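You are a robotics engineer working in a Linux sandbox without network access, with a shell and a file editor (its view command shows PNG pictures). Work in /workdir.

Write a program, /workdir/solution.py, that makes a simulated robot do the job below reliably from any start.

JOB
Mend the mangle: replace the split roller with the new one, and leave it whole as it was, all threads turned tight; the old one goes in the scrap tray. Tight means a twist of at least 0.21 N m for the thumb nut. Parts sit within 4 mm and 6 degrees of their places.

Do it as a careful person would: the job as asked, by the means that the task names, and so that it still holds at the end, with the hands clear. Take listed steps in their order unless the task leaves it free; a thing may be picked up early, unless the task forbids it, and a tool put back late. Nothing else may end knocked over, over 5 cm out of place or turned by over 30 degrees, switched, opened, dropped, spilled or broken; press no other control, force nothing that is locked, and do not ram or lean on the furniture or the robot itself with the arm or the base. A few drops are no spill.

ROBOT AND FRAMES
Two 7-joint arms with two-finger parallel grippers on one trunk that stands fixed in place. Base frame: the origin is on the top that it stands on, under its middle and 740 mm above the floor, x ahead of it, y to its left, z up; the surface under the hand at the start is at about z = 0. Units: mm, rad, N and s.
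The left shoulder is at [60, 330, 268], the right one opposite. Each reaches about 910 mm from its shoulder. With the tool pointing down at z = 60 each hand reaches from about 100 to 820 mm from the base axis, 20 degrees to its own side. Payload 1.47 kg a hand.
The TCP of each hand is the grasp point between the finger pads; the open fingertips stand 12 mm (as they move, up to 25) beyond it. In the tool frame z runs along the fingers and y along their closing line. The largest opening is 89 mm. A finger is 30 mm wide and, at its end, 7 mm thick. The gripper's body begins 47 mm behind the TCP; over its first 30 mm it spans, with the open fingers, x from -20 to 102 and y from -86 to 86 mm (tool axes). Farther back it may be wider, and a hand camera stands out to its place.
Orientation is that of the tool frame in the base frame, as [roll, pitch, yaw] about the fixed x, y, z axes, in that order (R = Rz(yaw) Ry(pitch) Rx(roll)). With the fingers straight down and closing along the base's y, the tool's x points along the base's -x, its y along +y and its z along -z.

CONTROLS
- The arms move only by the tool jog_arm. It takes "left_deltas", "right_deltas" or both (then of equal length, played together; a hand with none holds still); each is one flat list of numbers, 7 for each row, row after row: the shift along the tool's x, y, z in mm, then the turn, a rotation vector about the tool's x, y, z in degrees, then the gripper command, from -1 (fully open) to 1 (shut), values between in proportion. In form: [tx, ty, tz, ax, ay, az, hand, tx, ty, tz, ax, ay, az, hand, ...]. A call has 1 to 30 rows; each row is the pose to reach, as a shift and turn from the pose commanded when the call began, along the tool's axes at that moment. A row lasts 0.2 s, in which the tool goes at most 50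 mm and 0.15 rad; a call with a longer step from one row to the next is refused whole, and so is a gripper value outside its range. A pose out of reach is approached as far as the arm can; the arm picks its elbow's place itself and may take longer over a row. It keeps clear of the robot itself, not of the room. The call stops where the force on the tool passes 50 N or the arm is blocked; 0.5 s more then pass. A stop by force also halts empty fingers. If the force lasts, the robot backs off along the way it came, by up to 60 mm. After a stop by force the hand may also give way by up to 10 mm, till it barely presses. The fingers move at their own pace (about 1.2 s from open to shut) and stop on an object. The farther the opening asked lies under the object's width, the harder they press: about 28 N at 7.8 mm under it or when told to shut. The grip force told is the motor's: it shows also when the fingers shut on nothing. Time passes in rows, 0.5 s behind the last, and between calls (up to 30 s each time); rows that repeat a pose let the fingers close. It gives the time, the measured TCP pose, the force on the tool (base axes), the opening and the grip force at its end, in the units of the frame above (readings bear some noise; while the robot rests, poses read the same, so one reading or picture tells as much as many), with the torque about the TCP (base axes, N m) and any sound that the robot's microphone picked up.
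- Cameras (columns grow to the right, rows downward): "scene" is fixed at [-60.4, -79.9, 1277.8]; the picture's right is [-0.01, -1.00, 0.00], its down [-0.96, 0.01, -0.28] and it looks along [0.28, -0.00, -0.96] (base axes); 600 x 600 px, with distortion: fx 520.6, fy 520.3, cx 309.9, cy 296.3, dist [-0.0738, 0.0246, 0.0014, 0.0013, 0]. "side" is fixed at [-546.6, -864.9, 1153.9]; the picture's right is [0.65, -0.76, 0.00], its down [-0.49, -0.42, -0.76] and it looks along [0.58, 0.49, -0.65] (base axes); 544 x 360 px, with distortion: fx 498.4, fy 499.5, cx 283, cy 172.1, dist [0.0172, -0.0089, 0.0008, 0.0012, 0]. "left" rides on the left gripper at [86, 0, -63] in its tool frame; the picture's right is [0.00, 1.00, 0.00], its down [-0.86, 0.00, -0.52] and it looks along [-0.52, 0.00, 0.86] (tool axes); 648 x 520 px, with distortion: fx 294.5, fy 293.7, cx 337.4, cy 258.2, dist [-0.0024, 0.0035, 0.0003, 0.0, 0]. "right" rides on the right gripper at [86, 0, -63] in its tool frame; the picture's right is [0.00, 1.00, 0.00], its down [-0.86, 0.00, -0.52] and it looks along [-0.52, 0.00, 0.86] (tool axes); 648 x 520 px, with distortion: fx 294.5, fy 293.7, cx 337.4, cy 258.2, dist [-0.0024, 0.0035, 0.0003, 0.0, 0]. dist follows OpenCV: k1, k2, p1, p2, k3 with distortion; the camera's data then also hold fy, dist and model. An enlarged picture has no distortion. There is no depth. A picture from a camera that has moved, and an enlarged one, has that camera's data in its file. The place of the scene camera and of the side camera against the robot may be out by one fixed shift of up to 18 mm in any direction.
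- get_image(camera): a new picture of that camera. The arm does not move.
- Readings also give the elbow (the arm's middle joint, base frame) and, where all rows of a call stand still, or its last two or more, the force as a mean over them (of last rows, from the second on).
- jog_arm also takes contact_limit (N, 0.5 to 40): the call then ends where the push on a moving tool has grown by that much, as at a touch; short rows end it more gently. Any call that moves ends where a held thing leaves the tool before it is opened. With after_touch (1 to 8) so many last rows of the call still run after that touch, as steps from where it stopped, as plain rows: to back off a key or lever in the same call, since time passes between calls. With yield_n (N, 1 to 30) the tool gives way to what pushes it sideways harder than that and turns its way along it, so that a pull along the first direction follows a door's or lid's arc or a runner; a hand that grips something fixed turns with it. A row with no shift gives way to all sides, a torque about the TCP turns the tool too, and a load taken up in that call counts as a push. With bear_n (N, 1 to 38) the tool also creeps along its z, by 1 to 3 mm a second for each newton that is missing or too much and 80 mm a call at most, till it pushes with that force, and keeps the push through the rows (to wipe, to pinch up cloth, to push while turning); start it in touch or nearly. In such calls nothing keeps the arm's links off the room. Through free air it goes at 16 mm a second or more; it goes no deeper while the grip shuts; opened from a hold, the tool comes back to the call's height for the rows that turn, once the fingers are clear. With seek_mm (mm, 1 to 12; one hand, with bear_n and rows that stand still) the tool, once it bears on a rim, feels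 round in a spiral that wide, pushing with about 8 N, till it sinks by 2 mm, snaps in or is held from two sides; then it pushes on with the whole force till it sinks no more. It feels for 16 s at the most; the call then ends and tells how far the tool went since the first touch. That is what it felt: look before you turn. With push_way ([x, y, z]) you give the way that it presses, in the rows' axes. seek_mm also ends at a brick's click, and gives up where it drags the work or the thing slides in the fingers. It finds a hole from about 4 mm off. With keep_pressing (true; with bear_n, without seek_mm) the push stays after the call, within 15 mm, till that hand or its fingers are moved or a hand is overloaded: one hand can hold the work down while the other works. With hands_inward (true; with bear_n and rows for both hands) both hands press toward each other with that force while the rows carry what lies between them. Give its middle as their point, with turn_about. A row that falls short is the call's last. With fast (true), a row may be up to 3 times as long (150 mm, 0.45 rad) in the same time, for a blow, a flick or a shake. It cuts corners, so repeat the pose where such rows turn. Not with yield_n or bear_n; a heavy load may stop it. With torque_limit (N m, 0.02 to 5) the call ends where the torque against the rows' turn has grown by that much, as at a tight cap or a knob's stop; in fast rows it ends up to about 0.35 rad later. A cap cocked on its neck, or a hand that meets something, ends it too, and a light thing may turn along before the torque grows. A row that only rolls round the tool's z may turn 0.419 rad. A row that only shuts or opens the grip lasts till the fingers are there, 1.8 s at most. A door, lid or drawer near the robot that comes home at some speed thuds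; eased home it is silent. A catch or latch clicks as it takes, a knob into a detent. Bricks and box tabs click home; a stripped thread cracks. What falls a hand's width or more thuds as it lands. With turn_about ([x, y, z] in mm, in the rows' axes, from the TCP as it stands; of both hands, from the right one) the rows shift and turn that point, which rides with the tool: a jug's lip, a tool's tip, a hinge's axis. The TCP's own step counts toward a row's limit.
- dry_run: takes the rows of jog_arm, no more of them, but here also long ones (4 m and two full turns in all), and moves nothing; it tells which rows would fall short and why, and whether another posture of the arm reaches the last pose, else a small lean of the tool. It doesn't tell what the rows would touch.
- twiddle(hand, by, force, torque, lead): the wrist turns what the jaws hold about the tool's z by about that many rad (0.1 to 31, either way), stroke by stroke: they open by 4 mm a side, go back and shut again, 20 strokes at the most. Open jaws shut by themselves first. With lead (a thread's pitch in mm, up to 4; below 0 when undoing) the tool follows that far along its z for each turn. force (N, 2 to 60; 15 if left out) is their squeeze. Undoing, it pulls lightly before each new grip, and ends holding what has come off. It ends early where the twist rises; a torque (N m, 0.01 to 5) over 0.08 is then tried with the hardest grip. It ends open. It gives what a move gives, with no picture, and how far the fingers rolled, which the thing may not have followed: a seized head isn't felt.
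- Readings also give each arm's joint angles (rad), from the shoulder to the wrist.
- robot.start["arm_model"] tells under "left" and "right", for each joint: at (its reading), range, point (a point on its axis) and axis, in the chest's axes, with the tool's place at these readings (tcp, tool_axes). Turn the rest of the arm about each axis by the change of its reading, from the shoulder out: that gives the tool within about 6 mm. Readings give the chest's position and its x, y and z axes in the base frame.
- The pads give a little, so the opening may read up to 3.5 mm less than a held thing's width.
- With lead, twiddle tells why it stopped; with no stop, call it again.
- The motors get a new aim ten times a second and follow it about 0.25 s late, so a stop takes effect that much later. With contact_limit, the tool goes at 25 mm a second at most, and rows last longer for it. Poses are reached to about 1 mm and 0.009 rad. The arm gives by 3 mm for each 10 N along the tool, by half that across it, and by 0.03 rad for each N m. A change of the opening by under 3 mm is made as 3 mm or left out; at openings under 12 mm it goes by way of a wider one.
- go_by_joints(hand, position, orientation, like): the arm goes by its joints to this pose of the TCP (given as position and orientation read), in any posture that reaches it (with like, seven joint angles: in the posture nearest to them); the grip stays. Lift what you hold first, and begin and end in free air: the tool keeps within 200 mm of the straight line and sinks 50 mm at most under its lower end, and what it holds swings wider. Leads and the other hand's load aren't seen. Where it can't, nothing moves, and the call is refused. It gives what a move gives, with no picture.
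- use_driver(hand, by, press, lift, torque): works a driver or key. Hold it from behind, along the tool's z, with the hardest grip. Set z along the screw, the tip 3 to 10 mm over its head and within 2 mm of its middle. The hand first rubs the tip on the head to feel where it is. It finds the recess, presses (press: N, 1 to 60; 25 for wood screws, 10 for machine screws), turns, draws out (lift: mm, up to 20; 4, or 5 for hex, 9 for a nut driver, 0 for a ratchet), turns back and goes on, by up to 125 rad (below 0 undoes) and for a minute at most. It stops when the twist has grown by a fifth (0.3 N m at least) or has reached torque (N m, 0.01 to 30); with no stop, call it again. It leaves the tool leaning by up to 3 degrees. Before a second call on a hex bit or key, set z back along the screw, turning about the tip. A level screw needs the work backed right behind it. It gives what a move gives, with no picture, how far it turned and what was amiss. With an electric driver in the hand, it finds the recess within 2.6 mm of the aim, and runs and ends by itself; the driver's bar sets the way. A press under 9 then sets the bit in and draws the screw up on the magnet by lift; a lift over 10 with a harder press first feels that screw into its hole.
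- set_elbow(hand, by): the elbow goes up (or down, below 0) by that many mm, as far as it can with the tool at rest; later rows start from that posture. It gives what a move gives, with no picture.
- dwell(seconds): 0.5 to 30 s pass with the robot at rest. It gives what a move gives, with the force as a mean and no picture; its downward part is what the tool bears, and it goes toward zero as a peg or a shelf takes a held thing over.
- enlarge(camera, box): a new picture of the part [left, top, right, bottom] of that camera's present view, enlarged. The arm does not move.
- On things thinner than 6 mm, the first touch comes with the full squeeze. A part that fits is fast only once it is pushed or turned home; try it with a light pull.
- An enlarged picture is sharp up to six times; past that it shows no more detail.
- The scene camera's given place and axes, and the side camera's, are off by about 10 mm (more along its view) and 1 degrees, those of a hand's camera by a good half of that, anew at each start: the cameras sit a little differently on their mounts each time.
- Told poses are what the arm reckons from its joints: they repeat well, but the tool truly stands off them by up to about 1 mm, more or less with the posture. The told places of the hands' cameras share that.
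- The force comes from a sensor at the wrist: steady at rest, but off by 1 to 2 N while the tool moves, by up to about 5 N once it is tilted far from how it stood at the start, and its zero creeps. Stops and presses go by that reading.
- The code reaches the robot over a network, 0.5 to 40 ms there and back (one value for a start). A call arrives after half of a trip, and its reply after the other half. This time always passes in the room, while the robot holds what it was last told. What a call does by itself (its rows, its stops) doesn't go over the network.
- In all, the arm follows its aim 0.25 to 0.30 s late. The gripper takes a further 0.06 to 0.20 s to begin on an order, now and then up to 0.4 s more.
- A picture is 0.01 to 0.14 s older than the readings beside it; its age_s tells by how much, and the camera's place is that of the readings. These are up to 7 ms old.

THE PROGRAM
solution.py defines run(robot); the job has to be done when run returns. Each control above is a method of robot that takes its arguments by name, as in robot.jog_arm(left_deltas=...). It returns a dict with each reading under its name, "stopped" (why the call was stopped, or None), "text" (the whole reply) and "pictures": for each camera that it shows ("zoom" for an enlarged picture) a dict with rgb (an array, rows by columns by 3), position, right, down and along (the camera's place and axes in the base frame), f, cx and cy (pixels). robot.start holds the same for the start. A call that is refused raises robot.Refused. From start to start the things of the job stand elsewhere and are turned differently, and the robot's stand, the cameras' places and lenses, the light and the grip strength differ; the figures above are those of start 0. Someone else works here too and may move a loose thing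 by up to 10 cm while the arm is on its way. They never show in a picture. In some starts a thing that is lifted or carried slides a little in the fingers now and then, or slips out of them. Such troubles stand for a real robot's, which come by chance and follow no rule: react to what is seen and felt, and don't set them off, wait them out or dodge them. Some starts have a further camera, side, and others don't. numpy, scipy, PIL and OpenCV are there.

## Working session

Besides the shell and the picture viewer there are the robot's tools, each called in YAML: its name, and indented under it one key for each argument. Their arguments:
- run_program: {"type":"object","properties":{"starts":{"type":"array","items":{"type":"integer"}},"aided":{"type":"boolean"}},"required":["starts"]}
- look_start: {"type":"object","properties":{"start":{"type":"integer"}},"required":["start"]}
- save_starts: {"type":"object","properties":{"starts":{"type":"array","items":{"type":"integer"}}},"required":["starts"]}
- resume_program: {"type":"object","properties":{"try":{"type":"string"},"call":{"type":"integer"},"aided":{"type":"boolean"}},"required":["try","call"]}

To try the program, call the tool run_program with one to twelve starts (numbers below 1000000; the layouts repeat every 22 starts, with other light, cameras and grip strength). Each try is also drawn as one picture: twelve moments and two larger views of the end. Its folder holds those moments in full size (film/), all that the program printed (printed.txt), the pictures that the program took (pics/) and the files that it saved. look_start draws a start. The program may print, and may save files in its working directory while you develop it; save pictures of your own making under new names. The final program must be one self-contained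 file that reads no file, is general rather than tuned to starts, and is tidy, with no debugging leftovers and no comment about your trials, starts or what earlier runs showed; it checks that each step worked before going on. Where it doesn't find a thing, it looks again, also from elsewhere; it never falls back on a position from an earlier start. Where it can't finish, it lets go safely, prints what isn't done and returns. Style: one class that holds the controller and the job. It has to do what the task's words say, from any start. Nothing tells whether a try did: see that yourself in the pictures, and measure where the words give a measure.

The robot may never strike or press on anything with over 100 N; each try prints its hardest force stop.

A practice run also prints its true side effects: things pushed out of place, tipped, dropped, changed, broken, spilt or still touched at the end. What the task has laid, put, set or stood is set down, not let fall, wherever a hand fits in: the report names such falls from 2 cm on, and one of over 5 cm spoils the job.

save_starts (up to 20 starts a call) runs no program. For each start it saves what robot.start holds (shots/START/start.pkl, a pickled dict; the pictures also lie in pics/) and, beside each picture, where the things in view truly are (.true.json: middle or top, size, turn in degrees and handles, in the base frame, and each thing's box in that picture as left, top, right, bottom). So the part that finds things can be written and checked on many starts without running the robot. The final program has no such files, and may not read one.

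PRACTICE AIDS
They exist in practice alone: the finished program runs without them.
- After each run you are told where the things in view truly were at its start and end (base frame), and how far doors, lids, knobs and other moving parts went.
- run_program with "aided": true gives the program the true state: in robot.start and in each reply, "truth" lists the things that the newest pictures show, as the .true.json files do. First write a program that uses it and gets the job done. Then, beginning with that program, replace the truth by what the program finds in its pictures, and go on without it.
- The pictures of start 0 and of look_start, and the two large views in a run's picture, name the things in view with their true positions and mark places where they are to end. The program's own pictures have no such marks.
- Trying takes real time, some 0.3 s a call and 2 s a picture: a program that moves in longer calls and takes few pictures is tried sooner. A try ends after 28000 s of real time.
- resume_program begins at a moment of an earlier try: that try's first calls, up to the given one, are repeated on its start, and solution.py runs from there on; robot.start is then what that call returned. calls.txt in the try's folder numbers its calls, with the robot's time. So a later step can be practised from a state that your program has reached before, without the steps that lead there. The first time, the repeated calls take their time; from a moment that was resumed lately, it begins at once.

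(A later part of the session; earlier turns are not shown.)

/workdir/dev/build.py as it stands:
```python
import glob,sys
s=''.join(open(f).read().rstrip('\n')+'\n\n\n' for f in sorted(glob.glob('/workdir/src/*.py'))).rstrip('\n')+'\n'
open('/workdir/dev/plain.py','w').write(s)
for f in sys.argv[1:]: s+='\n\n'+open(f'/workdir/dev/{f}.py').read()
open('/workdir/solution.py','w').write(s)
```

```bash
cd /workdir && sed -n 620,1076p src/60_mender.py
```

```text
        if stage == 2:
            holds = [hold for hold in sorted(holds, key=lambda hold: hold.cost)[:400]
                     if is_workable(kind, best_rest(kind, hold.grip) @ hold.grip, -3.5)]
        return holds

    def takings(self, part, place):
        """The ways to take a part, best first. Those that aren't direct can only bring it to the table. Rough holds are
        considered if there are no others, or if the fingers have missed twice."""
        kind, found = part.kind, []
        lift = hover_height(kind) - part.seat[2, 3] if part.seated else 60
        for stage in range(3):
            good = any(taking.direct and taking.cost < 55 for taking in found)
            if stage == 1 and good and not part.misses or stage == 2 and (good or found and part.misses < 2):
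                break
            holds = self.holds_on(part, stage)
            chains = np.array([[*(backed(hold.tool, by) for by in (80, 25, 0)), raised(hold.tool, lift)] for hold in holds])
            for hand in HANDS:
                costs, onward = np.array([hold.cost for hold in holds]) + 12.0 * part.setbacks.count(hand), {}
                for opening in {hold.opening for hold in holds}:
                    chosen = [hold.opening == opening for hold in holds]
                    costs[chosen] += self.handiness(hand, chains[chosen], opening, part)
                if kind is NUT and (part.seated or place is self.frame and stage < 2 and not is_toppled(kind, part.pose)):
                    costs += self.turning_cost(part, hand)
                for number in np.argsort(costs)[:min(16, np.isfinite(costs).sum())]:
                    hold, chain = holds[number], list(chains[number])
                    key = hold.grip.tobytes()
                    if key not in onward:
                        ends = self.endings(part, place, hand, hold.grip, chain[-1]) if hold.direct else []
                        onward[key] = (ends or self.endings(part, None, hand, hold.grip, chain[-1]), bool(ends))
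                    ends, direct = onward[key]
                    if ends:
                        cost = costs[number] + self.start_cost(hand, chain[0]) + ends[0][0] + 55 * (not direct)
                        found.append(Record(cost=cost, hand=hand, hold=hold, chain=chain, lift=lift, direct=direct))
        return sorted(found, key=lambda taking: taking.cost)

    def approach(self, part, place):
        """Bring a hand over a part and look at it. Gives the way to take it, and the tool's pose for that."""
        for _ in range(5):
            for taking in self.takings(part, place)[:6]:
                hand, chain = taking.hand, taking.chain
                self.openings[hand] = taking.hold.opening
                peeks = [chain[0] @ shift(x=60 - part.kind.along)] * (is_long(part.kind) and not part.seated)
                if any(self.go(hand, start, chain, part) for start in (*peeks, chain[0])):
                    break
                self.shunned.append((hand, chain[0]))
            else:
                part.misses += 1
                self.review(part, self.seek(self.frame if part.seated else part))
                continue
            planned = part.pose
            seen = self.measure(part, self.look(hand))
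            if is_near(part.kind, planned, part.pose, 15, 0.2):
                tool = aligned(part.kind, part.pose, planned) @ inverse(planned) @ taking.hold.tool
                if seen and self.in_reach(hand, self.rows_to(hand, [backed(tool, 30), tool, raised(tool, taking.lift)])):
                    return taking, tool
                self.shunned.append((hand, chain[0]))
        raise RuntimeError(f"no hand gets to the {part.name}")

    def has_stayed(self, part, view):
        """Whether a view shows a loose part where it was seen last."""
        before, others = part.pose, self.shapes_but(part)[1]
        share = fit_pose([view], part.form, before, [1.5, 1.5, 1, 0.01, 0.01, 0.02], others=others).share
        if share < 0.65 and self.find(part, [view], 150):
            return gap(before @ shift(*part.kind.middle), part.pose @ shift(*part.kind.middle))[0] < 5
        return share > 0.4

    def take(self, part, place):
        """Grip a part and lift it clear. Tells whether it can go to the place with that grip."""
        taking, tool = self.approach(part, place)
        hand, hold, kind = taking.hand, taking.hold, part.kind
        part.upside_down = kind is BAR and self.is_flipped(part, BAR_FLIP, self.last_view)
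        over = backed(tool, kind.depth + 14 + kind.boxes[:, 1, 2].max() - kind.pinch)
        self.move(hand, backed(tool, 70), over)
        if self.move(hand, tool, step=5, contact_limit=5) and gap(self.tool(hand), tool)[0] > 2.5:
            self.missed(part, taking, f"the fingers met something on their way to the {part.name}")
        if not part.seated and not part.glimpses and not self.has_stayed(part, self.look(hand)):
            raise RuntimeError(f"the {part.name} isn't between the fingers")
        free = self.force(hand)
        self.grip(hand, 0)
        width = self.reply[hand + "_width"]
        if not (width > 0.4 * hold.width if hold.rough else -4.5 < width - hold.width < 2.5):
            self.missed(part, taking, f"the fingers missed the {part.name}")
        part.hand, part.width, part.gripped, part.held = hand, width, inverse(hold.grip), inverse(hold.grip)
        part.handled, part.misses, part.glimpses, part.origin = True, 0, [], None if part.seated else part.pose
        if part.seated:
            self.give_way(hand, free)
            if kind is NUT:
                self.unscrew(part)
            self.draw_out(part)
        else:
            self.rise(hand, taking.lift, step=20, **{} if is_level(kind, part.pose) else {"contact_limit": kind.weight + 8})
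            if free[2] - self.force(hand)[2] > kind.weight + 2:
                self.lower(hand, tool, 0, 8)
                self.let_go(part)
                self.review(part, self.seek(part))
                self.missed(part, taking, f"something else came up with the {part.name}")
        return taking.direct

    def missed(self, part, taking, why):
        """Give up a try at gripping a part; from the second on, another way is taken."""
        part.misses += 1
        self.shunned += [(taking.hand, taking.chain[0])] * (part.misses > 1)
        raise RuntimeError(why)

    def draw_out(self, part):
        """Lift a part out of the mangle, gently while it is guided."""
        hand, kind = part.hand, part.kind
        part.seated = False
        self.check_load(hand)
        for _ in range(4):
            if not self.rise(hand, max(1, kind.entry + 5 - part.pose[2, 3]), step=5, contact_limit=kind.weight + 8):
                self.rise(hand, hover_height(kind) - part.pose[2, 3], step=25)
                return
            self.move(hand, shift(*np.clip(0.17 * self.force(hand)[:2], -1.5, 1.5), -1) @ self.aims[hand])
        part.seated = True
        raise RuntimeError(f"the {part.name} sticks in the mangle")

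    def peeks(self, part, hover, place):
        """Poses at or beside a hover pose from which the camera sees a place past a held part, best first."""
        def cost(tool):
            view = Record(**vars(self.last_view))
            view.pose = tool @ self.mounts[part.hand]
            view.covers = [(finger_shape(part.kind.width), tool), (part.kind.form, tool @ part.held)]
            count = len(visible_edges(view, place.kind.form, place.pose).index)
            return travel_time(self.tool(part.hand), tool) + 2 * travel_time(tool, hover) + max(0, 250 - count) / 10

        offsets = [(0, 0, 0)] * (not is_long(part.kind)) + list(itertools.product((-85, 35, 155), (-170, -75, 75, 170), (0, 60)))
        return sorted((shift(*moved(turn(z=heading(hover)), offset)) @ hover for offset in offsets), key=cost)[:8]

    def carry(self, part, place):
        """Bring a held part near its place and look at both. Gives the part's pose there, as the picture shows it."""
        hand = part.hand
        for _ in range(4):
            grip = inverse(part.held)
            for _, end, hover in self.endings(part, place, hand, grip, self.tool(hand))[:8]:
                chain = [raised(end @ grip, hover), end @ grip]
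                starts = self.peeks(part, chain[0], place) if place else chain[:1]
                if any(self.go(hand, start, chain, part) for start in starts):
                    break
            else:
                raise RuntimeError(f"the {hand} hand finds no way with the {part.name}")
            view = self.look(hand)
            self.measure_load(part, view)
            if place is not None:
                if part.lost:
                    raise RuntimeError(f"the {part.name} doesn't lie in the fingers as it should")
                planned = place.pose
                if not (self.measure(place, view) and is_near(place.kind, planned, place.pose, 15, 0.1)):
                    continue
                end = place.pose @ inverse(planned) @ end
            if gap(grip, inverse(part.held))[1] < 0.1:
                return end, hover
        raise RuntimeError(f"the {part.name} can't be aimed at its place")

    def turn_over(self, part):
        """Hold the bar on edge between the arms and pass it to the other hand, which takes it from its other face."""
        giver, taker = part.hand, OTHER[part.hand]
        grip = max((grip for grip, _ in grips_of(BAR, False)), key=lambda grip: abs((part.held @ BAR_FLIP @ grip)[0, 3]))
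        reach = part.held @ BAR_FLIP @ grip
        meetings = [upright(x, 0, z, yaw) @ turn(x=self.arms[giver].mirror * math.pi / 2) @ turn(z=spin) @ inverse(part.held)
                    for x, z, yaw, spin in itertools.product((340, 420, 500), (260, 340, 420), (-0.4, 0, 0.4), (0, math.pi))]
        self.openings[taker] = BAR.width + 20
        costs = self.handiness(giver, [[tool] for tool in meetings], BAR.width + 12) + np.array(meetings)[:, 2, 3] / 100
        costs += self.handiness(taker, [[backed(tool @ reach, by) for by in (80, 0)] for tool in meetings], BAR.width + 20, part)
        for index in np.argsort(costs)[:min(8, np.isfinite(costs).sum())]:
            if self.go(giver, meetings[index]):
                self.waiting.add(giver)
                if self.go(taker, backed(meetings[index] @ reach, 80), [meetings[index] @ reach], part):
                    break
        else:
            raise RuntimeError(f"the hands find no place to pass the {part.name}")
        fit = fit_pose([self.look(taker)], part.form, part.pose @ BAR_FLIP, [5, 3, 4, 0.015, 0.05, 0.015])
        tool = fit.pose @ grip
        if fit.share > 0.5 and not self.move(taker, backed(tool, 30), tool, step=5, contact_limit=5):
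            self.grip(taker, 0)
        if not abs(self.reply[taker + "_width"] - BAR.width) < 4:
            self.withdraw(taker, BAR.width + 20)
            raise RuntimeError(f"the {taker} hand missed the {part.name}")
        part.hand, part.gripped, part.held = taker, inverse(grip), inverse(grip)
        part.pose, part.origin, part.upside_down = fit.pose, None, False
        self.withdraw(giver, BAR.width + 20)

    def withdraw(self, hand, opening):
        """Open the fingers and draw them back."""
        self.grip(hand, opening)
        self.move(hand, backed(self.aims[hand], 12), backed(self.aims[hand], 80), step=35)

    def let_go(self, part, by=12):
        hand, part.hand = part.hand, None
        self.withdraw(hand, max(part.width, part.kind.width) + by)

    def set_down(self, part, place):
        """Set a held part down on the table or in the tray."""
        hand = part.hand
        end, hover = self.carry(part, place)
        goal = end @ inverse(part.held)
        doubt = 25 * part.lost
        self.move(hand, raised(goal, hover), raised(goal, (36 if place else 12) + doubt), step=30)
        height = self.lower(hand, goal, 6 + doubt / 2, 3)
        if height is None or height > 3.5 + doubt:
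            self.move(hand, raised(goal, hover), step=25)
            self.bare &= np.linalg.norm(self.grid - end[:3, 3] * (1, 1, 0), axis=2) > (0 if place else 40)
            raise RuntimeError(f"the {part.name} found no even ground")
        tipping = abs(goal[2, 1]) > 0.6
        self.let_go(part, 4 if tipping else 12)
        part.pose, part.lost = end, part.lost or tipping
        if place is self.tray:
            view = self.look(hand)
            if self.measure(part, view) and (np.abs(moved(inverse(place.pose), part.pose[:3, 3])) > (22, 34, 34)).any():
                raise RuntimeError(f"the {part.name} doesn't lie in the tray")

    def refit(self, part):
        """Put a held part into its seat in the mangle, and look whether it sits. Where it catches, try beside."""
        hand, kind = part.hand, part.kind
        for attempt, (x, y) in enumerate(((0, 0), (0, 0), (1, 0), (-1, 0), (0, 1), (0, -1), (0, 0), (1.5, 1), (-1.5, -1))):
            if attempt % 5 == 1 or attempt == 0:
                end = self.carry(part, self.frame)[0]
            else:
                self.measure_load(part, self.look(hand))
            if self.feel_in(part, end @ shift(x * kind.play, y * kind.play) @ inverse(part.held)):
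                break
            self.draw_out(part)
        else:
            raise RuntimeError(f"the {part.name} won't go into its seat")
        part.seated = True
        if kind is NUT:
            self.screw_on(part)
        self.let_go(part)
        self.put_mangle(self.frame.pose)
        self.check_seat(part, self.look(hand))

    def feel_in(self, part, goal):
        """Lower a part into its seat, or a nut onto the start of its thread. Where it rubs or catches on the way, it
        goes on from a little beside. Tells whether it got there."""
        hand, kind = part.hand, part.kind
        entry = kind.entry - part.seat[2, 3]
        self.move(hand, raised(goal, hover_height(kind) - part.seat[2, 3]))
        self.move(hand, raised(goal, entry + 3), step=15)
        goal, free = raised(goal, thread_height(part.turns)), self.force(hand)
        nudges = [BLOCK_LEAN, shift(x=0.6)] * (kind is BLOCK) + [shift(x=0.6), shift(x=-0.6), shift(y=0.6), shift(y=-0.6)]
        before, height = np.inf, self.lower(hand, goal, 3.5, 4)
        while height is not None and height > 2 and kind is not NUT:
            tool, aside = self.tool(hand), np.clip(0.2 * (self.force(hand) - free)[:2], -0.7, 0.7)
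            goal = upright(*tool[:2, 3] + aside, goal[2, 3], heading(tool @ inverse(goal))) @ shift(*-goal[:3, 3]) @ goal
            if height > before - 2:
                if height > entry - 5 or not nudges:
                    break
                goal = goal @ part.held @ nudges.pop(0) @ inverse(part.held)
            self.move(hand, raised(goal, height + 1))
            before, height = height, self.lower(hand, goal, 4.5, 8)
        if kind is NUT and height is not None and height > 2:
            self.jog(hand, [[0] * 7], bear_n=6, seek_mm=3)
            height = self.tool(hand)[2, 3] - goal[2, 3]
        return height is not None and -5 < height < 2

    def sits(self, part, view):
        """Whether a view shows a part in its seat, and not over or beside it."""
        seat, others = raised(self.frame.pose @ part.seat, thread_height(part.turns)), self.shapes_but(part)[1]
        close = fit_pose([view], part.kind.form, seat, SEAT_SPREAD, seat, others)
        loose = fit_pose([view], part.kind.form, seat, [3, 3, 4, 0.03, 0.03, 0.03], seat, others)
        found = raised(loose.pose, max(0.0, seat[2, 3] - loose.pose[2, 3]))
        return close.share > 0.5 and (is_near(part.kind, seat, found, 3.6, 5 * DEG) or loose.share < close.share + 0.1)

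    def check_seat(self, part, view):
        if self.measure(part, view) and not self.sits(part, view):
            raise RuntimeError(f"the {part.name} doesn't sit in its place")

    # ---------------------------------------------------------------------------------------- nuts

    def swing(self, part):
        """The span over which the hand that holds a nut can roll: its heading in the middle, and the roll to each side."""
        hand, arm, limits = part.hand, self.arms[part.hand], []
        for way in (-1, 1):
            rolls = way * 0.2 * np.arange(1, 30)
            angles, reached = follow(arm, self.angles(hand), [[self.tool(hand) @ turn(z=roll) for roll in rolls]])
            at_hand, at_arm = self.clearance(hand, angles, NUT.width + 10, part)
            count, spare = int(np.cumprod(reached & (at_hand > 0) & (at_arm > 0)).sum()), 0
            while count and not self.in_reach(hand, [[0, 0, 0, 0, 0, roll, NUT.width + 10] for roll in rolls[:count]]):
                count, spare = count - 1, 1
            limits.append(way * 0.2 * max(0, count - spare))
        low, high = np.array(limits) * 5.78 / max(5.78, limits[1] - limits[0])
        return Record(middle=heading(self.tool(hand)) - (low + high) / 2, half=(high - low) / 2)

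    def rolled(self, part, span):
        return wrapped(span.middle - heading(self.tool(part.hand)))

    def stroke(self, part, span, angle, pace=0.417, **limit):
        """Turn a nut along its thread by an angle, or by the whole span if that is less. Where the span ends too soon, the
        hand first lets go and rolls back. Tells whether the limit ended the stroke."""
        def shares(roll, step):
            return np.linspace(0, 1, math.ceil(abs(roll) / step) + 1)

        if span.half < 0.35:
            raise RuntimeError(f"the {part.hand} hand has no room to turn the {part.name}")
        now, forth = self.rolled(part, span), np.clip(angle, -2 * span.half, 2 * span.half)
        back = np.clip(now + forth, -span.half, span.half) - forth - now
        back *= abs(back) > 0.03
        sink = thread_height(part.turns) - thread_height(part.turns - forth / (2 * math.pi))
        rows = [[0, 0, 0, 0, 0, back * share, NUT.width + 10] for share in shares(back, 0.417)] if back else []
        rows += [[0, 0, sink * share, 0, 0, back + forth * share, 0] for share in shares(forth, pace)]
        stopped = self.jog(part.hand, rows, **limit)
        if self.fell_short():
            span.half = min(span.half, abs(self.rolled(part, span))) - 0.2
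        if self.reply[part.hand + "_width"] < NUT.width + 4:
            part.turns -= (self.rolled(part, span) - now - back) / (2 * math.pi)
        return stopped

    def unscrew(self, part):
        """Turn a gripped nut off its thread, till it follows a light pull."""
        hand, span = part.hand, self.swing(part)
        for _ in range(math.ceil(36 / max(span.half, 0.3))):
            self.stroke(part, span, -2 * math.pi * max(0.4, THREAD_TURNS + 0.2 - part.turns))
            if part.turns > THREAD_TURNS:
                height = self.tool(hand)[2, 3]
                stopped = self.jog(hand, [[0, 0, -by, 0, 0, 0, 0] for by in range(5)], contact_limit=5)
                if not stopped and self.tool(hand)[2, 3] > height + 2:
                    return
                self.jog(hand, [[0, 0, self.tool(hand)[2, 3] - height + 1, 0, 0, 0, 0]])
        raise RuntimeError(f"the {part.name} won't come off its thread")

    def screw_on(self, part):
        """Turn a nut that stands on the start of its thread down, slowly near its seat, and tighten it."""
        span, part.turns = self.swing(part), THREAD_TURNS
        angle, pace = span.half - self.rolled(part, span), 0.417
        for _ in range(10 + math.ceil(36 / max(span.half, 0.3))):
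            if self.stroke(part, span, angle, pace, torque_limit=0.1) and self.tighten(part, span):
                if part.turns > 2:
                    raise RuntimeError(f"the {part.name} jams on its thread")
                part.turns = 0.0
                return
            angle, pace = (2 * math.pi * (part.turns - 0.15), 0.417) if part.turns > 0.25 else (1.8, 0.1)
        raise RuntimeError(f"the {part.name} turns without coming tight")

    def tighten(self, part, span):
        """Roll back for a fresh grip on a nut, and turn it on in small steps. Tells whether it held against the twist
        in two of them."""
        hand, now = part.hand, self.rolled(part, span)
        back = np.clip(span.half - 1.1, -span.half, now) - now
        self.jog(hand, [[0, 0, 0, 0, 0, back * share / 3, NUT.width + 10] for share in range(4)])
        slack, twists = self.reply[hand + "_ft_torque"][2], [0.0, 0.0]
        self.grip(hand, 0)
        for _ in range(int(min(1.1, 2 * span.half) / 0.05)):
            self.jog(hand, [[0, 0, 0, 0, 0, 0.05, 0]])
            twists = sorted([*twists, self.reply[hand + "_ft_torque"][2] - slack])[-2:]
            if twists[0] > WANTED_TWIST:
                break
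        return twists[0] > TIGHT_TWIST + 0.04

    # ----------------------------------------------------------------------------------------- job

    def back_off(self, part):
        """After a step that failed: leave a seated part where it is, and lift a hand that is among the things."""
        if part.hand and part.seated:
            self.let_go(part)
        for hand in HANDS:
            if self.aims[hand][2, 3] < 330:
                if not self.load(hand):
                    self.grip(hand, max(self.openings[hand], part.kind.width + 12))
                lifts = [(raised if self.load(hand) else backed)(self.aims[hand], by) for by in (25, 50, 75)]
                if self.in_reach(hand, self.rows_to(hand, lifts)):
                    self.drive(hand, lifts)

    def recover(self, part):
        """Find a part that has slipped: back in the mangle, if it slipped over its seat, or else on the table."""
        seat = self.frame.pose @ part.seat
        view = self.look_at(seat[:3, 3], HANDS, height=340) if math.dist(part.pose[:2, 3], seat[:2, 3]) < 20 else None
        if view and self.measure_mangle(view):
            others = self.shapes_but(part)[1]
            flipped = fit_pose([view], part.form, self.frame.pose @ part.seat @ SPRING_FLIP, SEAT_SPREAD, others=others)
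            if part.kind is SPRING and flipped.share > 0.75:
                part.pose, part.lost = flipped.pose, False
            elif self.sits(part, view):
                part.seated, part.lost = True, False
                self.put_mangle(self.frame.pose)
        if part.lost:
            self.review(part, self.seek(part))

    def review(self, part, views):
        """Measure again what stands loose round a part, since that may have been pushed."""
        points = moved(part.pose, part.kind.outposts)
        for thing in self.things:
            loose = not (thing is part or thing is self.frame or thing is self.leaflet or thing.seated or thing.hand)
            if loose and room_to_boxes(points, np.zeros(len(points)), thing.kind.boxes, thing.pose).min() < 150:
                self.find(thing, views, 150)

    def lies_free(self, part):
        """Whether a part lies where it is in the way of no other thing."""
        points = moved(part.pose, part.form.corners)
        return all(room_to_boxes(points, np.zeros(len(points)), thing.kind.boxes, thing.pose).min() > 25
                   for thing in self.things if thing is not part and thing.pose is not None)

    def bring(self, part, place):
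        """Bring a part into the mangle, into the tray or, with no place, onto the table. A grip with which that fails
        twice is given up: the part is set down on the table and taken afresh."""
        failed, chances, searches, part.setbacks = False, 0, 0, []
        for _ in range(14):
            if searches > 2:
                break
            try:
                if failed:
                    failed = False
                    self.back_off(part)
                if part.lost and not part.hand:
                    searches += 1
                    self.recover(part)
                    searches = 0
                    if place is None and self.lies_free(part):
                        return
                if not part.hand:
                    chances = 2 * self.take(part, place)
                if chances > 0 and place and part.upside_down:
                    self.turn_over(part)
                goal, chances = place if chances > 0 else None, chances - 1
                if goal is self.frame:
                    self.refit(part)
                else:
                    self.set_down(part, goal)
                if goal is place:
                    return
            except RuntimeError as snag:
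                print(f"Trying again: {snag}.")
                part.setbacks.append(part.hand)
                failed = True
        raise RuntimeError(f"the {part.name} couldn't be brought to its place")

    def mend(self):
        steps = [(part, None, "take off the " + part.name) for part in self.stack]
        steps += [(self.old, self.tray, "scrap the split roller"), (self.new, self.frame, "put in the new roller")]
        steps += [(part, self.frame, "put back the " + part.name) for part in self.stack[::-1]]
        try:
            self.survey()
            while steps:
                self.bring(*steps[0][:2])
                print(f"Done: {steps.pop(0)[2]}.")
        except (RuntimeError, self.robot.Refused) as snag:
            print(f"Stopped: {snag}. Not done: {', '.join(step[2] for step in steps)}.")
        self.finish()

    def finish(self):
        """Leave nothing in the hands, and take them clear of the work."""
        for part in self.things:
            try:
                if part.hand:
                    self.back_off(part)
                if part.hand:
                    self.bring(part, None)
            except (RuntimeError, self.robot.Refused) as snag:
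                print(f"The {part.name} couldn't be set down: {snag}.")
        for hand in HANDS:
            try:
                self.step_aside(hand)
            except (RuntimeError, self.robot.Refused) as snag:
                print(f"The {hand} hand isn't aside: {snag}.")


def run(robot):
    Mender(robot).mend()
```

```bash
cd /workdir && cp -r src /tmp/src_bak10 && python3 dev/build.py log && cat dev/log.py
```

```text
import pickle, sys, time, traceback, warnings
warnings.simplefilter("ignore")
np.set_printoptions(precision=2, suppress=True, linewidth=250)
LOG = open("log.txt", "w", buffering=1)
FITS, REPLIES, STATES, NOW = [], [], {}, Record(n=0, pic=0, cpu=time.process_time(), total=0.0, mender=None, tries=0, said="", done=0, most=5, longest=1400)
KINDS = dict(FRAME=FRAME, NUT=NUT, BAR=BAR, SPRING=SPRING, BLOCK=BLOCK, ROLLER=ROLLER, TRAY=TRAY, REST=REST, LEAFLET=LEAFLET)
CAM = shift(86.25, 0, -63.2) @ turn(z=math.pi / 2) @ turn(x=-31.12 * DEG)
_print = print
def print(*a):
    if not str(a[0]).startswith("Done") and a[0] != NOW.said: _print(f"[{NOW.n}]", str(a[0]).replace("Trying again: the ", "").replace(" out of the fingers", ""), *a[1:])
    NOW.said, NOW.done = a[0], NOW.done + str(a[0]).startswith("Done")
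    _print("#####", *a, file=LOG)
    if str(a[0]).startswith("Trying"):
        NOW.tries += 1
        if NOW.tries > NOW.most: raise KeyError("too many tries")
    if str(a[0]).startswith("Done"): NOW.tries = 0
def note(*a): _print("     ", *a, file=LOG)
def callers(n=3):
    return ">".join([f.name for f in traceback.extract_stack()[:-2] if f.name not in ("jog", "drive", "<module>", "run", "mend", "call", "<genexpr>", "wrapped_", "found_")][-n:])
def brief(pose):
    e = Rotation.from_matrix(pose[:3, :3]).as_euler("xyz", degrees=True)
    return "(%.1f %.1f %.1f | %.1f %.1f %.1f)" % (*pose[:3, 3], *e)
def state_of(m):
    d = {k: v for k, v in m.__dict__.items() if k in ("openings", "mounts", "doubt", "shunned", "waiting", "arms", "aims")}
    d["bare"] = np.packbits(m.bare)
    d["things"] = [{k: v for k, v in t.__dict__.items() if k not in ("kind", "form")} for t in m.things]
    return pickle.dumps(d)
class Logged:
    def __init__(self, robot):
        self.r, self.start, self.Refused = robot, robot.start, robot.Refused
        REPLIES.append({k: v for k, v in robot.start.items() if k != "pictures"})
        for p in robot.start.get("pictures", {}).values(): p["call"] = NOW.n
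    def __getattr__(self, name):
        def call(**kw):
            cpu = time.process_time() - NOW.cpu; NOW.total += cpu
            hand = kw.get("hand") or kw.get("camera") or ("left" if "left_deltas" in kw else "right")
            if NOW.mender is not None and (name == "get_image" or "contact_limit" in kw or True): STATES[NOW.n] = state_of(NOW.mender)
            NOW.n += 1
            if NOW.mender is not None and NOW.mender.reply.get("t", 0) - self.start.get("t", 0) > NOW.longest: raise KeyError("too long")
            try: r = getattr(self.r, name)(**kw)
            except self.Refused as e:
                note("REFUSED", name, e); raise
            REPLIES.append({**{k: v for k, v in r.items() if k not in ("pictures",)}, "name": name, "kw": kw})
            for p in r.get("pictures", {}).values(): p["call"] = NOW.n
            rows = np.array(kw.get(hand + "_deltas", [])).reshape(-1, 7)
            extra = {k: v for k, v in kw.items() if "limit" in k or k in ("bear_n", "seek_mm", "yield_n")}
            if name == "dry_run": s = f"{len(rows)} rows " + ("SHORT " + r["text"][:300].replace("\n", "|") if "fall short" in r["text"] else "ok")
            elif name == "get_image":
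                s = ""
            else:
                o = np.degrees(r[hand + "_orientation"])
                s = (f"{len(rows)}r {rows[-1, :6].round(1).tolist()} " if len(rows) else "") + f"{extra or ''} -> {r[hand + '_position']} ({o[0] % 360 - 180:.1f} {o[1]:.1f} {o[2]:.1f}) F{r.get(hand + '_mean force', r[hand + '_force'])} T{r[hand + '_ft_torque']} w{r[hand + '_width']} {str(r['stopped'] or '').replace('stopped in row ', 'STOP ')[:(7 if 'as much as was asked' in str(r['stopped']) else 400)]}"
                odd = [l for l in r.get("text", "").split("\n") if ("out of reach" in l or not l.startswith(("t:", "left", "right", "chest", "stops so", "head pan"))) and l.strip() and not r["stopped"] and name != "get_image"]
                if odd: s += " TEXT " + "|".join(odd)[:400]
            _print(f"{NOW.n} t{r.get('t', 0):.0f}" + (f" cpu{cpu:.1f}" if cpu > 0.5 else ""), hand[0].upper(), name[:4], callers(2), s, file=LOG)
            if name == "get_image" and "truth" in r: note("truth", [(t["name"][-6:], t.get("centre", t.get("top")), t.get("yaw")) for t in r["truth"] if t["name"][-5:] not in ("scrap",) and "crank" not in t["name"]])
            NOW.cpu = time.process_time()
            return r
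        return call
_view_of, _fit_pose = view_of, fit_pose
def view_of(picture):
    view = _view_of(picture); view.call = picture.get("call"); view.picture = {k: v for k, v in picture.items() if k != "rgb"}
    return view
def fit_pose(views, form, pose, spread, pivot=None, others=(), sweep=True):
    fit = _fit_pose(views, form, pose, spread, pivot, others, sweep)
    name = next((k for k, kind in KINDS.items() if kind.form.solids[0].radius == form.solids[0].radius), "?")
    six = six_of(inverse(pose) @ fit.pose)
    if callers(1) != "fitted": note("fit", callers(1), name, [v.call for v in views], brief(fit.pose), "moved", six[:3], six[3:] / DEG, "share %.2f n %d" % (fit.share, fit.count))
    edges = [visible_edges(v, form, fit.pose, others) for v in views]
    FITS.append(dict(n=NOW.n, name=name, who=callers(1), guess=pose, pose=fit.pose, share=fit.share, count=fit.count, spread=spread, pivot=pivot,
                     views=[(v.call, v.hand, v.pose, e.pixels.astype(np.float32), e.outline) for v, e in zip(views, edges)]))
    return fit
_mm = Mender.measure_mangle
def wrapped_(self, view):
    seen = _mm(self, view)
    six = six_of(inverse(CAM) @ self.mounts[view.hand])
    note("mangle", brief(self.frame.pose), "seen", seen, "mount", six[:3], six[3:] / DEG)
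    return seen
Mender.measure_mangle = wrapped_
_find = Mender.find
def found_(self, thing, views, radius=None):
    first, before = len(FITS), thing.pose
    ok = _find(self, thing, views, radius)
    note("find", thing.name, ok, radius, [v.call for v in views][-3:], brief(thing.pose) if ok else "", "was", None if before is None else brief(before), "shares", sorted({round(float(f["share"]), 2) for f in FITS[first:]})[::-1][:3])
    return ok
Mender.find = found_
def restore(m, blob):
    d = pickle.loads(blob)
    m.bare = np.unpackbits(d.pop("bare"))[:m.bare.size].reshape(m.bare.shape) > 0
    for t, s in zip(m.things, d.pop("things")): t.__dict__.update(s)
    m.__dict__.update(d)
def body(m): m.mend()
def run(robot):
    try:
        NOW.mender = Mender(Logged(robot))
        body(NOW.mender)
    except Exception:
        note(traceback.format_exc()); print("ABORT", traceback.format_exc().splitlines()[-1])
    finally:
        print("steps %d/14 cpu %.0f" % (NOW.done, NOW.total))
        pickle.dump(dict(fits=FITS, replies=REPLIES, states=STATES), open("record.pkl", "wb"))
```

run_program:
  starts: [160,161,162,163,164,165,166,167,168,169,170,171]

```text
start 160: the program ran to its end; ended at 741 s after 409 calls; force stops 0; side effects: none; picture: runs/039_start160/film.png
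truly, at the start (base frame, mm): mangle frame middle [396.0, -76.0, 117.0], turned 20.0 degrees; crank roller middle [425.0, -65.0, 64.0], turned 20.0 degrees; new roller middle [850.0, -21.0, 30.0], turned 160.0 degrees; bearing block middle [282.0, -116.0, 160.0], turned -160.0 degrees; bearing block middle [509.0, -35.0, 160.0], turned 20.0 degrees; leaf spring middle [396.0, -76.0, 190.0], turned 20.0 degrees; top bar middle [396.0, -76.0, 210.0], turned 20.0 degrees; thumb nut middle [290.0, -136.0, 227.0], turned 20.0 degrees; thumb nut middle [501.0, -16.0, 227.0], turned 20.0 degrees; split roller middle [396.0, -76.0, 129.0], turned 20.0 degrees; scrap top [143.0, 51.0, 4.0], turned 5.0 degrees
truly, at the end (base frame, mm): mangle frame middle [396.0, -76.0, 117.0], turned 20.0 degrees; crank roller middle [425.0, -65.0, 64.0], turned 20.0 degrees; new roller middle [395.0, -76.0, 129.0], turned -160.0 degrees; bearing block middle [282.0, -116.0, 161.0], turned -160.0 degrees; bearing block middle [509.0, -36.0, 161.0], turned 20.0 degrees; leaf spring middle [396.0, -76.0, 190.0], turned 20.0 degrees; top bar middle [396.0, -76.0, 210.0], turned 20.0 degrees; thumb nut middle [290.0, -136.0, 227.0], turned 120.0 degrees; thumb nut middle [501.0, -16.0, 227.0], turned 30.0 degrees; split roller middle [144.0, 52.0, 26.0], turned 96.0 degrees; scrap top [143.0, 51.0, 4.0], turned 5.0 degrees
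[244] first bearing block isn't between the fingers.
[409] steps 14/14 cpu 49

start 161: the program ran to its end; ended at 669 s after 354 calls; force stops 0; side effects: none; picture: runs/039_start161/film.png
truly, at the start (base frame, mm): mangle frame middle [169.0, -98.0, 117.0], turned -74.0 degrees; crank roller middle [177.0, -128.0, 64.0], turned -74.0 degrees; new roller middle [226.0, -475.0, 30.0], turned -69.0 degrees; bearing block middle [137.0, 18.0, 160.0], turned 106.0 degrees; bearing block middle [201.0, -214.0, 160.0], turned -74.0 degrees; leaf spring middle [169.0, -98.0, 190.0], turned -74.0 degrees; top bar middle [169.0, -98.0, 210.0], turned -74.0 degrees; thumb nut middle [117.0, 12.0, 227.0], turned -74.0 degrees; thumb nut middle [222.0, -208.0, 227.0], turned -74.0 degrees; split roller middle [169.0, -98.0, 129.0], turned -74.0 degrees; scrap top [340.0, 276.0, 4.0], turned -73.0 degrees; mangle leaflet middle [565.0, -550.0, 133.0], turned -90.0 degrees
truly, at the end (base frame, mm): mangle frame middle [169.0, -98.0, 117.0], turned -74.0 degrees; crank roller middle [177.0, -128.0, 64.0], turned -74.0 degrees; new roller middle [169.0, -97.0, 129.0], turned 106.0 degrees; bearing block middle [136.0, 18.0, 160.0], turned 106.0 degrees; bearing block middle [202.0, -213.0, 160.0], turned -74.0 degrees; leaf spring middle [169.0, -98.0, 190.0], turned -74.0 degrees; top bar middle [169.0, -97.0, 210.0], turned -75.0 degrees; thumb nut middle [117.0, 12.0, 227.0], turned -86.0 degrees; thumb nut middle [222.0, -208.0, 227.0], turned -113.0 degrees; split roller middle [339.0, 276.0, 26.0], turned -163.0 degrees; scrap top [340.0, 276.0, 4.0], turned -73.0 degrees
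[354] steps 14/14 cpu 34

start 162: the program ran to its end; ended at 747 s after 409 calls; force stops 0; side effects: none; picture: runs/039_start162/film.png
truly, at the start (base frame, mm): mangle frame middle [176.0, -29.0, 117.0], turned -82.0 degrees; crank roller middle [180.0, -60.0, 64.0], turned -82.0 degrees; new roller middle [350.0, -350.0, 34.0], turned 0.0 degrees; bearing block middle [160.0, 90.0, 160.0], turned 98.0 degrees; bearing block middle [192.0, -148.0, 160.0], turned -82.0 degrees; leaf spring middle [176.0, -29.0, 190.0], turned -82.0 degrees; top bar middle [176.0, -29.0, 210.0], turned -82.0 degrees; thumb nut middle [139.0, 87.0, 227.0], turned -82.0 degrees; thumb nut middle [212.0, -145.0, 227.0], turned -82.0 degrees; split roller middle [176.0, -29.0, 129.0], turned -82.0 degrees; scrap top [367.0, 339.0, 4.0], turned -95.0 degrees
truly, at the end (base frame, mm): mangle frame middle [176.0, -29.0, 117.0], turned -82.0 degrees; crank roller middle [180.0, -60.0, 64.0], turned -82.0 degrees; new roller middle [176.0, -29.0, 129.0], turned 98.0 degrees; bearing block middle [160.0, 90.0, 160.0], turned 98.0 degrees; bearing block middle [191.0, -148.0, 160.0], turned -82.0 degrees; leaf spring middle [176.0, -28.0, 189.0], turned -82.0 degrees; top bar middle [177.0, -28.0, 210.0], turned -82.0 degrees; thumb nut middle [139.0, 87.0, 227.0], turned -84.0 degrees; thumb nut middle [212.0, -145.0, 227.0], turned 99.0 degrees; split roller middle [367.0, 339.0, 26.0], turned -5.0 degrees; scrap top [367.0, 339.0, 4.0], turned -95.0 degrees
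[77] second thumb nut has slipped.
[316] second thumb nut has slipped.
[409] steps 14/14 cpu 52

start 163: the program ran to its end; ended at 778 s after 436 calls; force stops 0; side effects: none; picture: runs/039_start163/film.png
truly, at the start (base frame, mm): mangle frame middle [177.0, -35.0, 117.0], turned -81.0 degrees; crank roller middle [182.0, -65.0, 64.0], turned -81.0 degrees; new roller middle [300.0, -400.0, 34.0], turned 0.0 degrees; bearing block middle [157.0, 84.0, 160.0], turned 99.0 degrees; bearing block middle [197.0, -153.0, 160.0], turned -81.0 degrees; leaf spring middle [177.0, -35.0, 190.0], turned -81.0 degrees; top bar middle [177.0, -35.0, 210.0], turned -81.0 degrees; thumb nut middle [136.0, 80.0, 227.0], turned -81.0 degrees; thumb nut middle [217.0, -150.0, 227.0], turned -81.0 degrees; split roller middle [177.0, -35.0, 129.0], turned -81.0 degrees; scrap top [294.0, 338.0, 4.0], turned -85.0 degrees; roller rest middle [300.0, -400.0, 19.0], turned -90.0 degrees; mangle leaflet middle [565.0, -450.0, 133.0], turned -90.0 degrees
truly, at the end (base frame, mm): mangle frame middle [177.0, -35.0, 117.0], turned -81.0 degrees; crank roller middle [182.0, -65.0, 64.0], turned -81.0 degrees; new roller middle [177.0, -35.0, 129.0], turned 99.0 degrees; bearing block middle [158.0, 85.0, 160.0], turned 99.0 degrees; bearing block middle [197.0, -153.0, 160.0], turned -81.0 degrees; leaf spring middle [177.0, -34.0, 190.0], turned -81.0 degrees; top bar middle [177.0, -34.0, 210.0], turned -81.0 degrees; thumb nut middle [136.0, 80.0, 227.0], turned -85.0 degrees; thumb nut middle [217.0, -150.0, 227.0], turned -96.0 degrees; split roller middle [294.0, 337.0, 26.0], turned 5.0 degrees; scrap top [294.0, 338.0, 4.0], turned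 -85.0 degrees
[121] first bearing block has slipped.
[436] steps 14/14 cpu 36

start 164: the program ran to its end; ended at 725 s after 392 calls; force stops 0; side effects: none; picture: runs/039_start164/film.png
truly, at the start (base frame, mm): mangle frame middle [442.0, -121.0, 117.0], turned -8.0 degrees; crank roller middle [473.0, -125.0, 64.0], turned -8.0 degrees; new roller middle [814.0, -61.0, 34.0], turned 83.0 degrees; bearing block middle [323.0, -105.0, 160.0], turned 172.0 degrees; bearing block middle [561.0, -138.0, 160.0], turned -8.0 degrees; leaf spring middle [442.0, -121.0, 190.0], turned -8.0 degrees; top bar middle [442.0, -121.0, 210.0], turned -8.0 degrees; thumb nut middle [320.0, -125.0, 227.0], turned -8.0 degrees; thumb nut middle [564.0, -117.0, 227.0], turned -8.0 degrees; split roller middle [442.0, -121.0, 129.0], turned -8.0 degrees; scrap top [165.0, 62.0, 4.0], turned -11.0 degrees
truly, at the end (base frame, mm): mangle frame middle [442.0, -121.0, 117.0], turned -8.0 degrees; crank roller middle [473.0, -126.0, 64.0], turned -8.0 degrees; new roller middle [441.0, -122.0, 129.0], turned 172.0 degrees; bearing block middle [322.0, -105.0, 160.0], turned 172.0 degrees; bearing block middle [562.0, -138.0, 160.0], turned -8.0 degrees; leaf spring middle [443.0, -122.0, 189.0], turned -8.0 degrees; top bar middle [443.0, -122.0, 210.0], turned -8.0 degrees; thumb nut middle [320.0, -126.0, 227.0], turned 6.0 degrees; thumb nut middle [564.0, -117.0, 227.0], turned 0.0 degrees; split roller middle [166.0, 61.0, 26.0], turned 78.0 degrees; scrap top [165.0, 62.0, 4.0], turned -11.0 degrees
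[343] first thumb nut isn't between the fingers.
[392] steps 14/14 cpu 40

start 165: the program ran to its end; ended at 675 s after 358 calls; force stops 0; side effects: none; picture: runs/039_start165/film.png
truly, at the start (base frame, mm): mangle frame middle [230.0, 90.0, 117.0], turned -115.0 degrees; crank roller middle [217.0, 62.0, 64.0], turned -115.0 degrees; new roller middle [350.0, -250.0, 34.0], turned 0.0 degrees; bearing block middle [281.0, 199.0, 160.0], turned 65.0 degrees; bearing block middle [179.0, -19.0, 160.0], turned -115.0 degrees; leaf spring middle [230.0, 90.0, 190.0], turned -115.0 degrees; top bar middle [230.0, 90.0, 210.0], turned -115.0 degrees; thumb nut middle [262.0, 207.0, 227.0], turned -115.0 degrees; thumb nut middle [198.0, -28.0, 227.0], turned -115.0 degrees; split roller middle [230.0, 90.0, 129.0], turned -115.0 degrees; scrap top [363.0, 516.0, 4.0], turned -82.0 degrees
truly, at the end (base frame, mm): mangle frame middle [230.0, 90.0, 117.0], turned -115.0 degrees; crank roller middle [217.0, 62.0, 64.0], turned -115.0 degrees; new roller middle [230.0, 90.0, 129.0], turned 65.0 degrees; bearing block middle [282.0, 198.0, 160.0], turned 65.0 degrees; bearing block middle [180.0, -19.0, 160.0], turned -115.0 degrees; leaf spring middle [230.0, 89.0, 189.0], turned -115.0 degrees; top bar middle [231.0, 90.0, 210.0], turned -115.0 degrees; thumb nut middle [262.0, 207.0, 227.0], turned -132.0 degrees; thumb nut middle [198.0, -28.0, 227.0], turned -147.0 degrees; split roller middle [364.0, 516.0, 26.0], turned 7.0 degrees; scrap top [363.0, 516.0, 4.0], turned -82.0 degrees
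[196] second bearing block isn't between the fingers.
[358] steps 14/14 cpu 37

start 166: the program ran to its end; ended at 709 s after 372 calls; force stops 0; side effects: none; picture: runs/039_start166/film.png
truly, at the start (base frame, mm): mangle frame middle [429.0, -61.0, 117.0], turned 6.0 degrees; crank roller middle [460.0, -58.0, 64.0], turned 6.0 degrees; new roller middle [850.0, 50.0, 34.0], turned 90.0 degrees; bearing block middle [309.0, -73.0, 160.0], turned -174.0 degrees; bearing block middle [549.0, -48.0, 160.0], turned 6.0 degrees; leaf spring middle [429.0, -61.0, 190.0], turned 6.0 degrees; top bar middle [429.0, -61.0, 210.0], turned 6.0 degrees; thumb nut middle [312.0, -94.0, 227.0], turned 6.0 degrees; thumb nut middle [546.0, -27.0, 227.0], turned 6.0 degrees; split roller middle [429.0, -61.0, 129.0], turned 6.0 degrees; scrap top [180.0, 50.0, 4.0], turned 5.0 degrees
truly, at the end (base frame, mm): mangle frame middle [429.0, -61.0, 117.0], turned 6.0 degrees; crank roller middle [460.0, -58.0, 64.0], turned 6.0 degrees; new roller middle [429.0, -61.0, 129.0], turned 6.0 degrees; bearing block middle [309.0, -74.0, 160.0], turned -174.0 degrees; bearing block middle [548.0, -49.0, 160.0], turned 6.0 degrees; leaf spring middle [429.0, -61.0, 190.0], turned 6.0 degrees; top bar middle [429.0, -61.0, 210.0], turned 6.0 degrees; thumb nut middle [312.0, -94.0, 227.0], turned -39.0 degrees; thumb nut middle [546.0, -27.0, 227.0], turned 30.0 degrees; split roller middle [183.0, 49.0, 26.0], turned -85.0 degrees; scrap top [180.0, 50.0, 4.0], turned 5.0 degrees
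[82] second thumb nut has slipped.
[372] steps 14/14 cpu 37

start 167: the program ran to its end; ended at 735 s after 408 calls; force stops 0; side effects: none; picture: runs/039_start167/film.png
truly, at the start (base frame, mm): mangle frame middle [208.0, 19.0, 117.0], turned -115.0 degrees; crank roller middle [195.0, -9.0, 64.0], turned -115.0 degrees; new roller middle [350.0, -250.0, 34.0], turned 0.0 degrees; bearing block middle [260.0, 127.0, 160.0], turned 65.0 degrees; bearing block middle [157.0, -90.0, 160.0], turned -115.0 degrees; leaf spring middle [208.0, 19.0, 190.0], turned -115.0 degrees; top bar middle [208.0, 19.0, 210.0], turned -115.0 degrees; thumb nut middle [241.0, 136.0, 227.0], turned -115.0 degrees; thumb nut middle [176.0, -99.0, 227.0], turned -115.0 degrees; split roller middle [208.0, 19.0, 129.0], turned -115.0 degrees; scrap top [338.0, 480.0, 4.0], turned -87.0 degrees
truly, at the end (base frame, mm): mangle frame middle [208.0, 19.0, 117.0], turned -115.0 degrees; crank roller middle [195.0, -9.0, 64.0], turned -115.0 degrees; new roller middle [209.0, 19.0, 129.0], turned 64.0 degrees; bearing block middle [261.0, 127.0, 160.0], turned 65.0 degrees; bearing block middle [157.0, -90.0, 160.0], turned -115.0 degrees; leaf spring middle [208.0, 18.0, 190.0], turned -115.0 degrees; top bar middle [209.0, 19.0, 210.0], turned -116.0 degrees; thumb nut middle [241.0, 136.0, 227.0], turned -129.0 degrees; thumb nut middle [176.0, -99.0, 227.0], turned -138.0 degrees; split roller middle [338.0, 478.0, 26.0], turned 4.0 degrees; scrap top [338.0, 480.0, 4.0], turned -87.0 degrees
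[126] first bearing block has slipped.
[159] second bearing block has slipped.
[408] steps 14/14 cpu 34

start 168: the program ran to its end; ended at 714 s after 372 calls; force stops 0; side effects: none; picture: runs/039_start168/film.png
truly, at the start (base frame, mm): mangle frame middle [184.0, -27.0, 117.0], turned -80.0 degrees; crank roller middle [189.0, -57.0, 64.0], turned -80.0 degrees; new roller middle [300.0, -400.0, 34.0], turned 0.0 degrees; bearing block middle [162.0, 92.0, 160.0], turned 100.0 degrees; bearing block middle [205.0, -145.0, 160.0], turned -80.0 degrees; leaf spring middle [184.0, -27.0, 190.0], turned -80.0 degrees; top bar middle [184.0, -27.0, 210.0], turned -80.0 degrees; thumb nut middle [142.0, 88.0, 227.0], turned -80.0 degrees; thumb nut middle [225.0, -141.0, 227.0], turned -80.0 degrees; split roller middle [184.0, -27.0, 129.0], turned -80.0 degrees; scrap top [300.0, 367.0, 4.0], turned -96.0 degrees; mangle leaflet middle [565.0, -450.0, 133.0], turned -90.0 degrees
truly, at the end (base frame, mm): mangle frame middle [184.0, -27.0, 117.0], turned -80.0 degrees; crank roller middle [189.0, -57.0, 64.0], turned -80.0 degrees; new roller middle [184.0, -27.0, 129.0], turned 100.0 degrees; bearing block middle [163.0, 92.0, 160.0], turned 100.0 degrees; bearing block middle [205.0, -145.0, 160.0], turned -80.0 degrees; leaf spring middle [184.0, -26.0, 190.0], turned 100.0 degrees; top bar middle [184.0, -26.0, 210.0], turned -80.0 degrees; thumb nut middle [142.0, 88.0, 227.0], turned -117.0 degrees; thumb nut middle [225.0, -141.0, 227.0], turned -59.0 degrees; split roller middle [296.0, 368.0, 26.0], turned -6.0 degrees; scrap top [300.0, 367.0, 4.0], turned -96.0 degrees
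[238] leaf spring has slipped.
[372] steps 14/14 cpu 49

start 169: the program ran to its end; ended at 668 s after 352 calls; force stops 0; side effects: none; picture: runs/039_start169/film.png
truly, at the start (base frame, mm): mangle frame middle [190.0, -96.0, 117.0], turned -70.0 degrees; crank roller middle [200.0, -125.0, 64.0], turned -70.0 degrees; new roller middle [300.0, -400.0, 34.0], turned 0.0 degrees; bearing block middle [150.0, 17.0, 160.0], turned 110.0 degrees; bearing block middle [230.0, -209.0, 160.0], turned -70.0 degrees; top bar middle [190.0, -96.0, 210.0], turned -70.0 degrees; thumb nut middle [130.0, 10.0, 227.0], turned -70.0 degrees; thumb nut middle [250.0, -202.0, 227.0], turned -70.0 degrees; split roller middle [190.0, -96.0, 129.0], turned -70.0 degrees; scrap top [318.0, 364.0, 4.0], turned -71.0 degrees; roller rest middle [300.0, -400.0, 19.0], turned -90.0 degrees
truly, at the end (base frame, mm): mangle frame middle [190.0, -96.0, 117.0], turned -71.0 degrees; crank roller middle [200.0, -125.0, 64.0], turned -71.0 degrees; new roller middle [190.0, -95.0, 129.0], turned 109.0 degrees; bearing block middle [150.0, 18.0, 160.0], turned 109.0 degrees; bearing block middle [230.0, -209.0, 160.0], turned -70.0 degrees; leaf spring middle [190.0, -96.0, 189.0], turned -71.0 degrees; top bar middle [190.0, -96.0, 210.0], turned -71.0 degrees; thumb nut middle [130.0, 10.0, 227.0], turned -108.0 degrees; thumb nut middle [250.0, -202.0, 227.0], turned -83.0 degrees; split roller middle [319.0, 364.0, 26.0], turned 19.0 degrees; scrap top [318.0, 364.0, 4.0], turned -71.0 degrees
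[352] steps 14/14 cpu 32

start 170: the program ran to its end; ended at 779 s after 444 calls; force stops 0; side effects: none; picture: runs/039_start170/film.png
truly, at the start (base frame, mm): mangle frame middle [482.0, -114.0, 117.0], turned 15.0 degrees; crank roller middle [512.0, -106.0, 64.0], turned 15.0 degrees; new roller middle [850.0, 50.0, 34.0], turned 90.0 degrees; bearing block middle [366.0, -144.0, 160.0], turned -165.0 degrees; bearing block middle [599.0, -84.0, 160.0], turned 15.0 degrees; leaf spring middle [482.0, -114.0, 190.0], turned 15.0 degrees; top bar middle [482.0, -114.0, 210.0], turned 15.0 degrees; thumb nut middle [371.0, -164.0, 227.0], turned 15.0 degrees; thumb nut middle [593.0, -64.0, 227.0], turned 15.0 degrees; split roller middle [482.0, -114.0, 129.0], turned 15.0 degrees; scrap top [143.0, 45.0, 4.0], turned -5.0 degrees
truly, at the end (base frame, mm): mangle frame middle [482.0, -114.0, 117.0], turned 15.0 degrees; crank roller middle [512.0, -106.0, 64.0], turned 15.0 degrees; new roller middle [482.0, -114.0, 129.0], turned 15.0 degrees; bearing block middle [366.0, -145.0, 160.0], turned -165.0 degrees; bearing block middle [599.0, -84.0, 160.0], turned 15.0 degrees; leaf spring middle [483.0, -114.0, 190.0], turned 14.0 degrees; top bar middle [482.0, -114.0, 210.0], turned 15.0 degrees; thumb nut middle [371.0, -164.0, 227.0], turned -29.0 degrees; thumb nut middle [593.0, -63.0, 227.0], turned 51.0 degrees; split roller middle [144.0, 45.0, 26.0], turned -95.0 degrees; scrap top [143.0, 45.0, 4.0], turned -5.0 degrees; roller rest middle [849.0, 50.0, 19.0], turned 0.0 degrees
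[81] second thumb nut has slipped.
[177] split roller can't be aimed at its place.
[434] left arm fell short of its way.
[436] left arm finds no way aside.
[444] ABORT KeyError: 'too many tries'
[444] steps 13/14 cpu 53

start 171: the program ran to its end; ended at 699 s after 380 calls; force stops 0; side effects: none; picture: runs/039_start171/film.png
truly, at the start (base frame, mm): mangle frame middle [180.0, 107.0, 117.0], turned -103.0 degrees; crank roller middle [173.0, 76.0, 64.0], turned -103.0 degrees; new roller middle [300.0, -300.0, 34.0], turned 0.0 degrees; bearing block middle [152.0, -11.0, 160.0], turned -103.0 degrees; top bar middle [180.0, 107.0, 210.0], turned -103.0 degrees; thumb nut middle [186.0, 228.0, 227.0], turned -103.0 degrees; thumb nut middle [173.0, -15.0, 227.0], turned -103.0 degrees; split roller middle [180.0, 107.0, 129.0], turned -103.0 degrees; scrap top [317.0, 445.0, 4.0], turned -97.0 degrees
truly, at the end (base frame, mm): mangle frame middle [180.0, 107.0, 117.0], turned -103.0 degrees; crank roller middle [173.0, 76.0, 64.0], turned -103.0 degrees; new roller middle [180.0, 106.0, 129.0], turned 77.0 degrees; bearing block middle [207.0, 223.0, 160.0], turned 77.0 degrees; bearing block middle [153.0, -11.0, 160.0], turned -103.0 degrees; leaf spring middle [180.0, 106.0, 190.0], turned -103.0 degrees; top bar middle [181.0, 106.0, 210.0], turned -103.0 degrees; thumb nut middle [186.0, 228.0, 227.0], turned -63.0 degrees; thumb nut middle [173.0, -15.0, 227.0], turned -88.0 degrees; split roller middle [319.0, 445.0, 26.0], turned -7.0 degrees; scrap top [317.0, 445.0, 4.0], turned -97.0 degrees
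[162] split roller has slipped.
[380] steps 14/14 cpu 34
```

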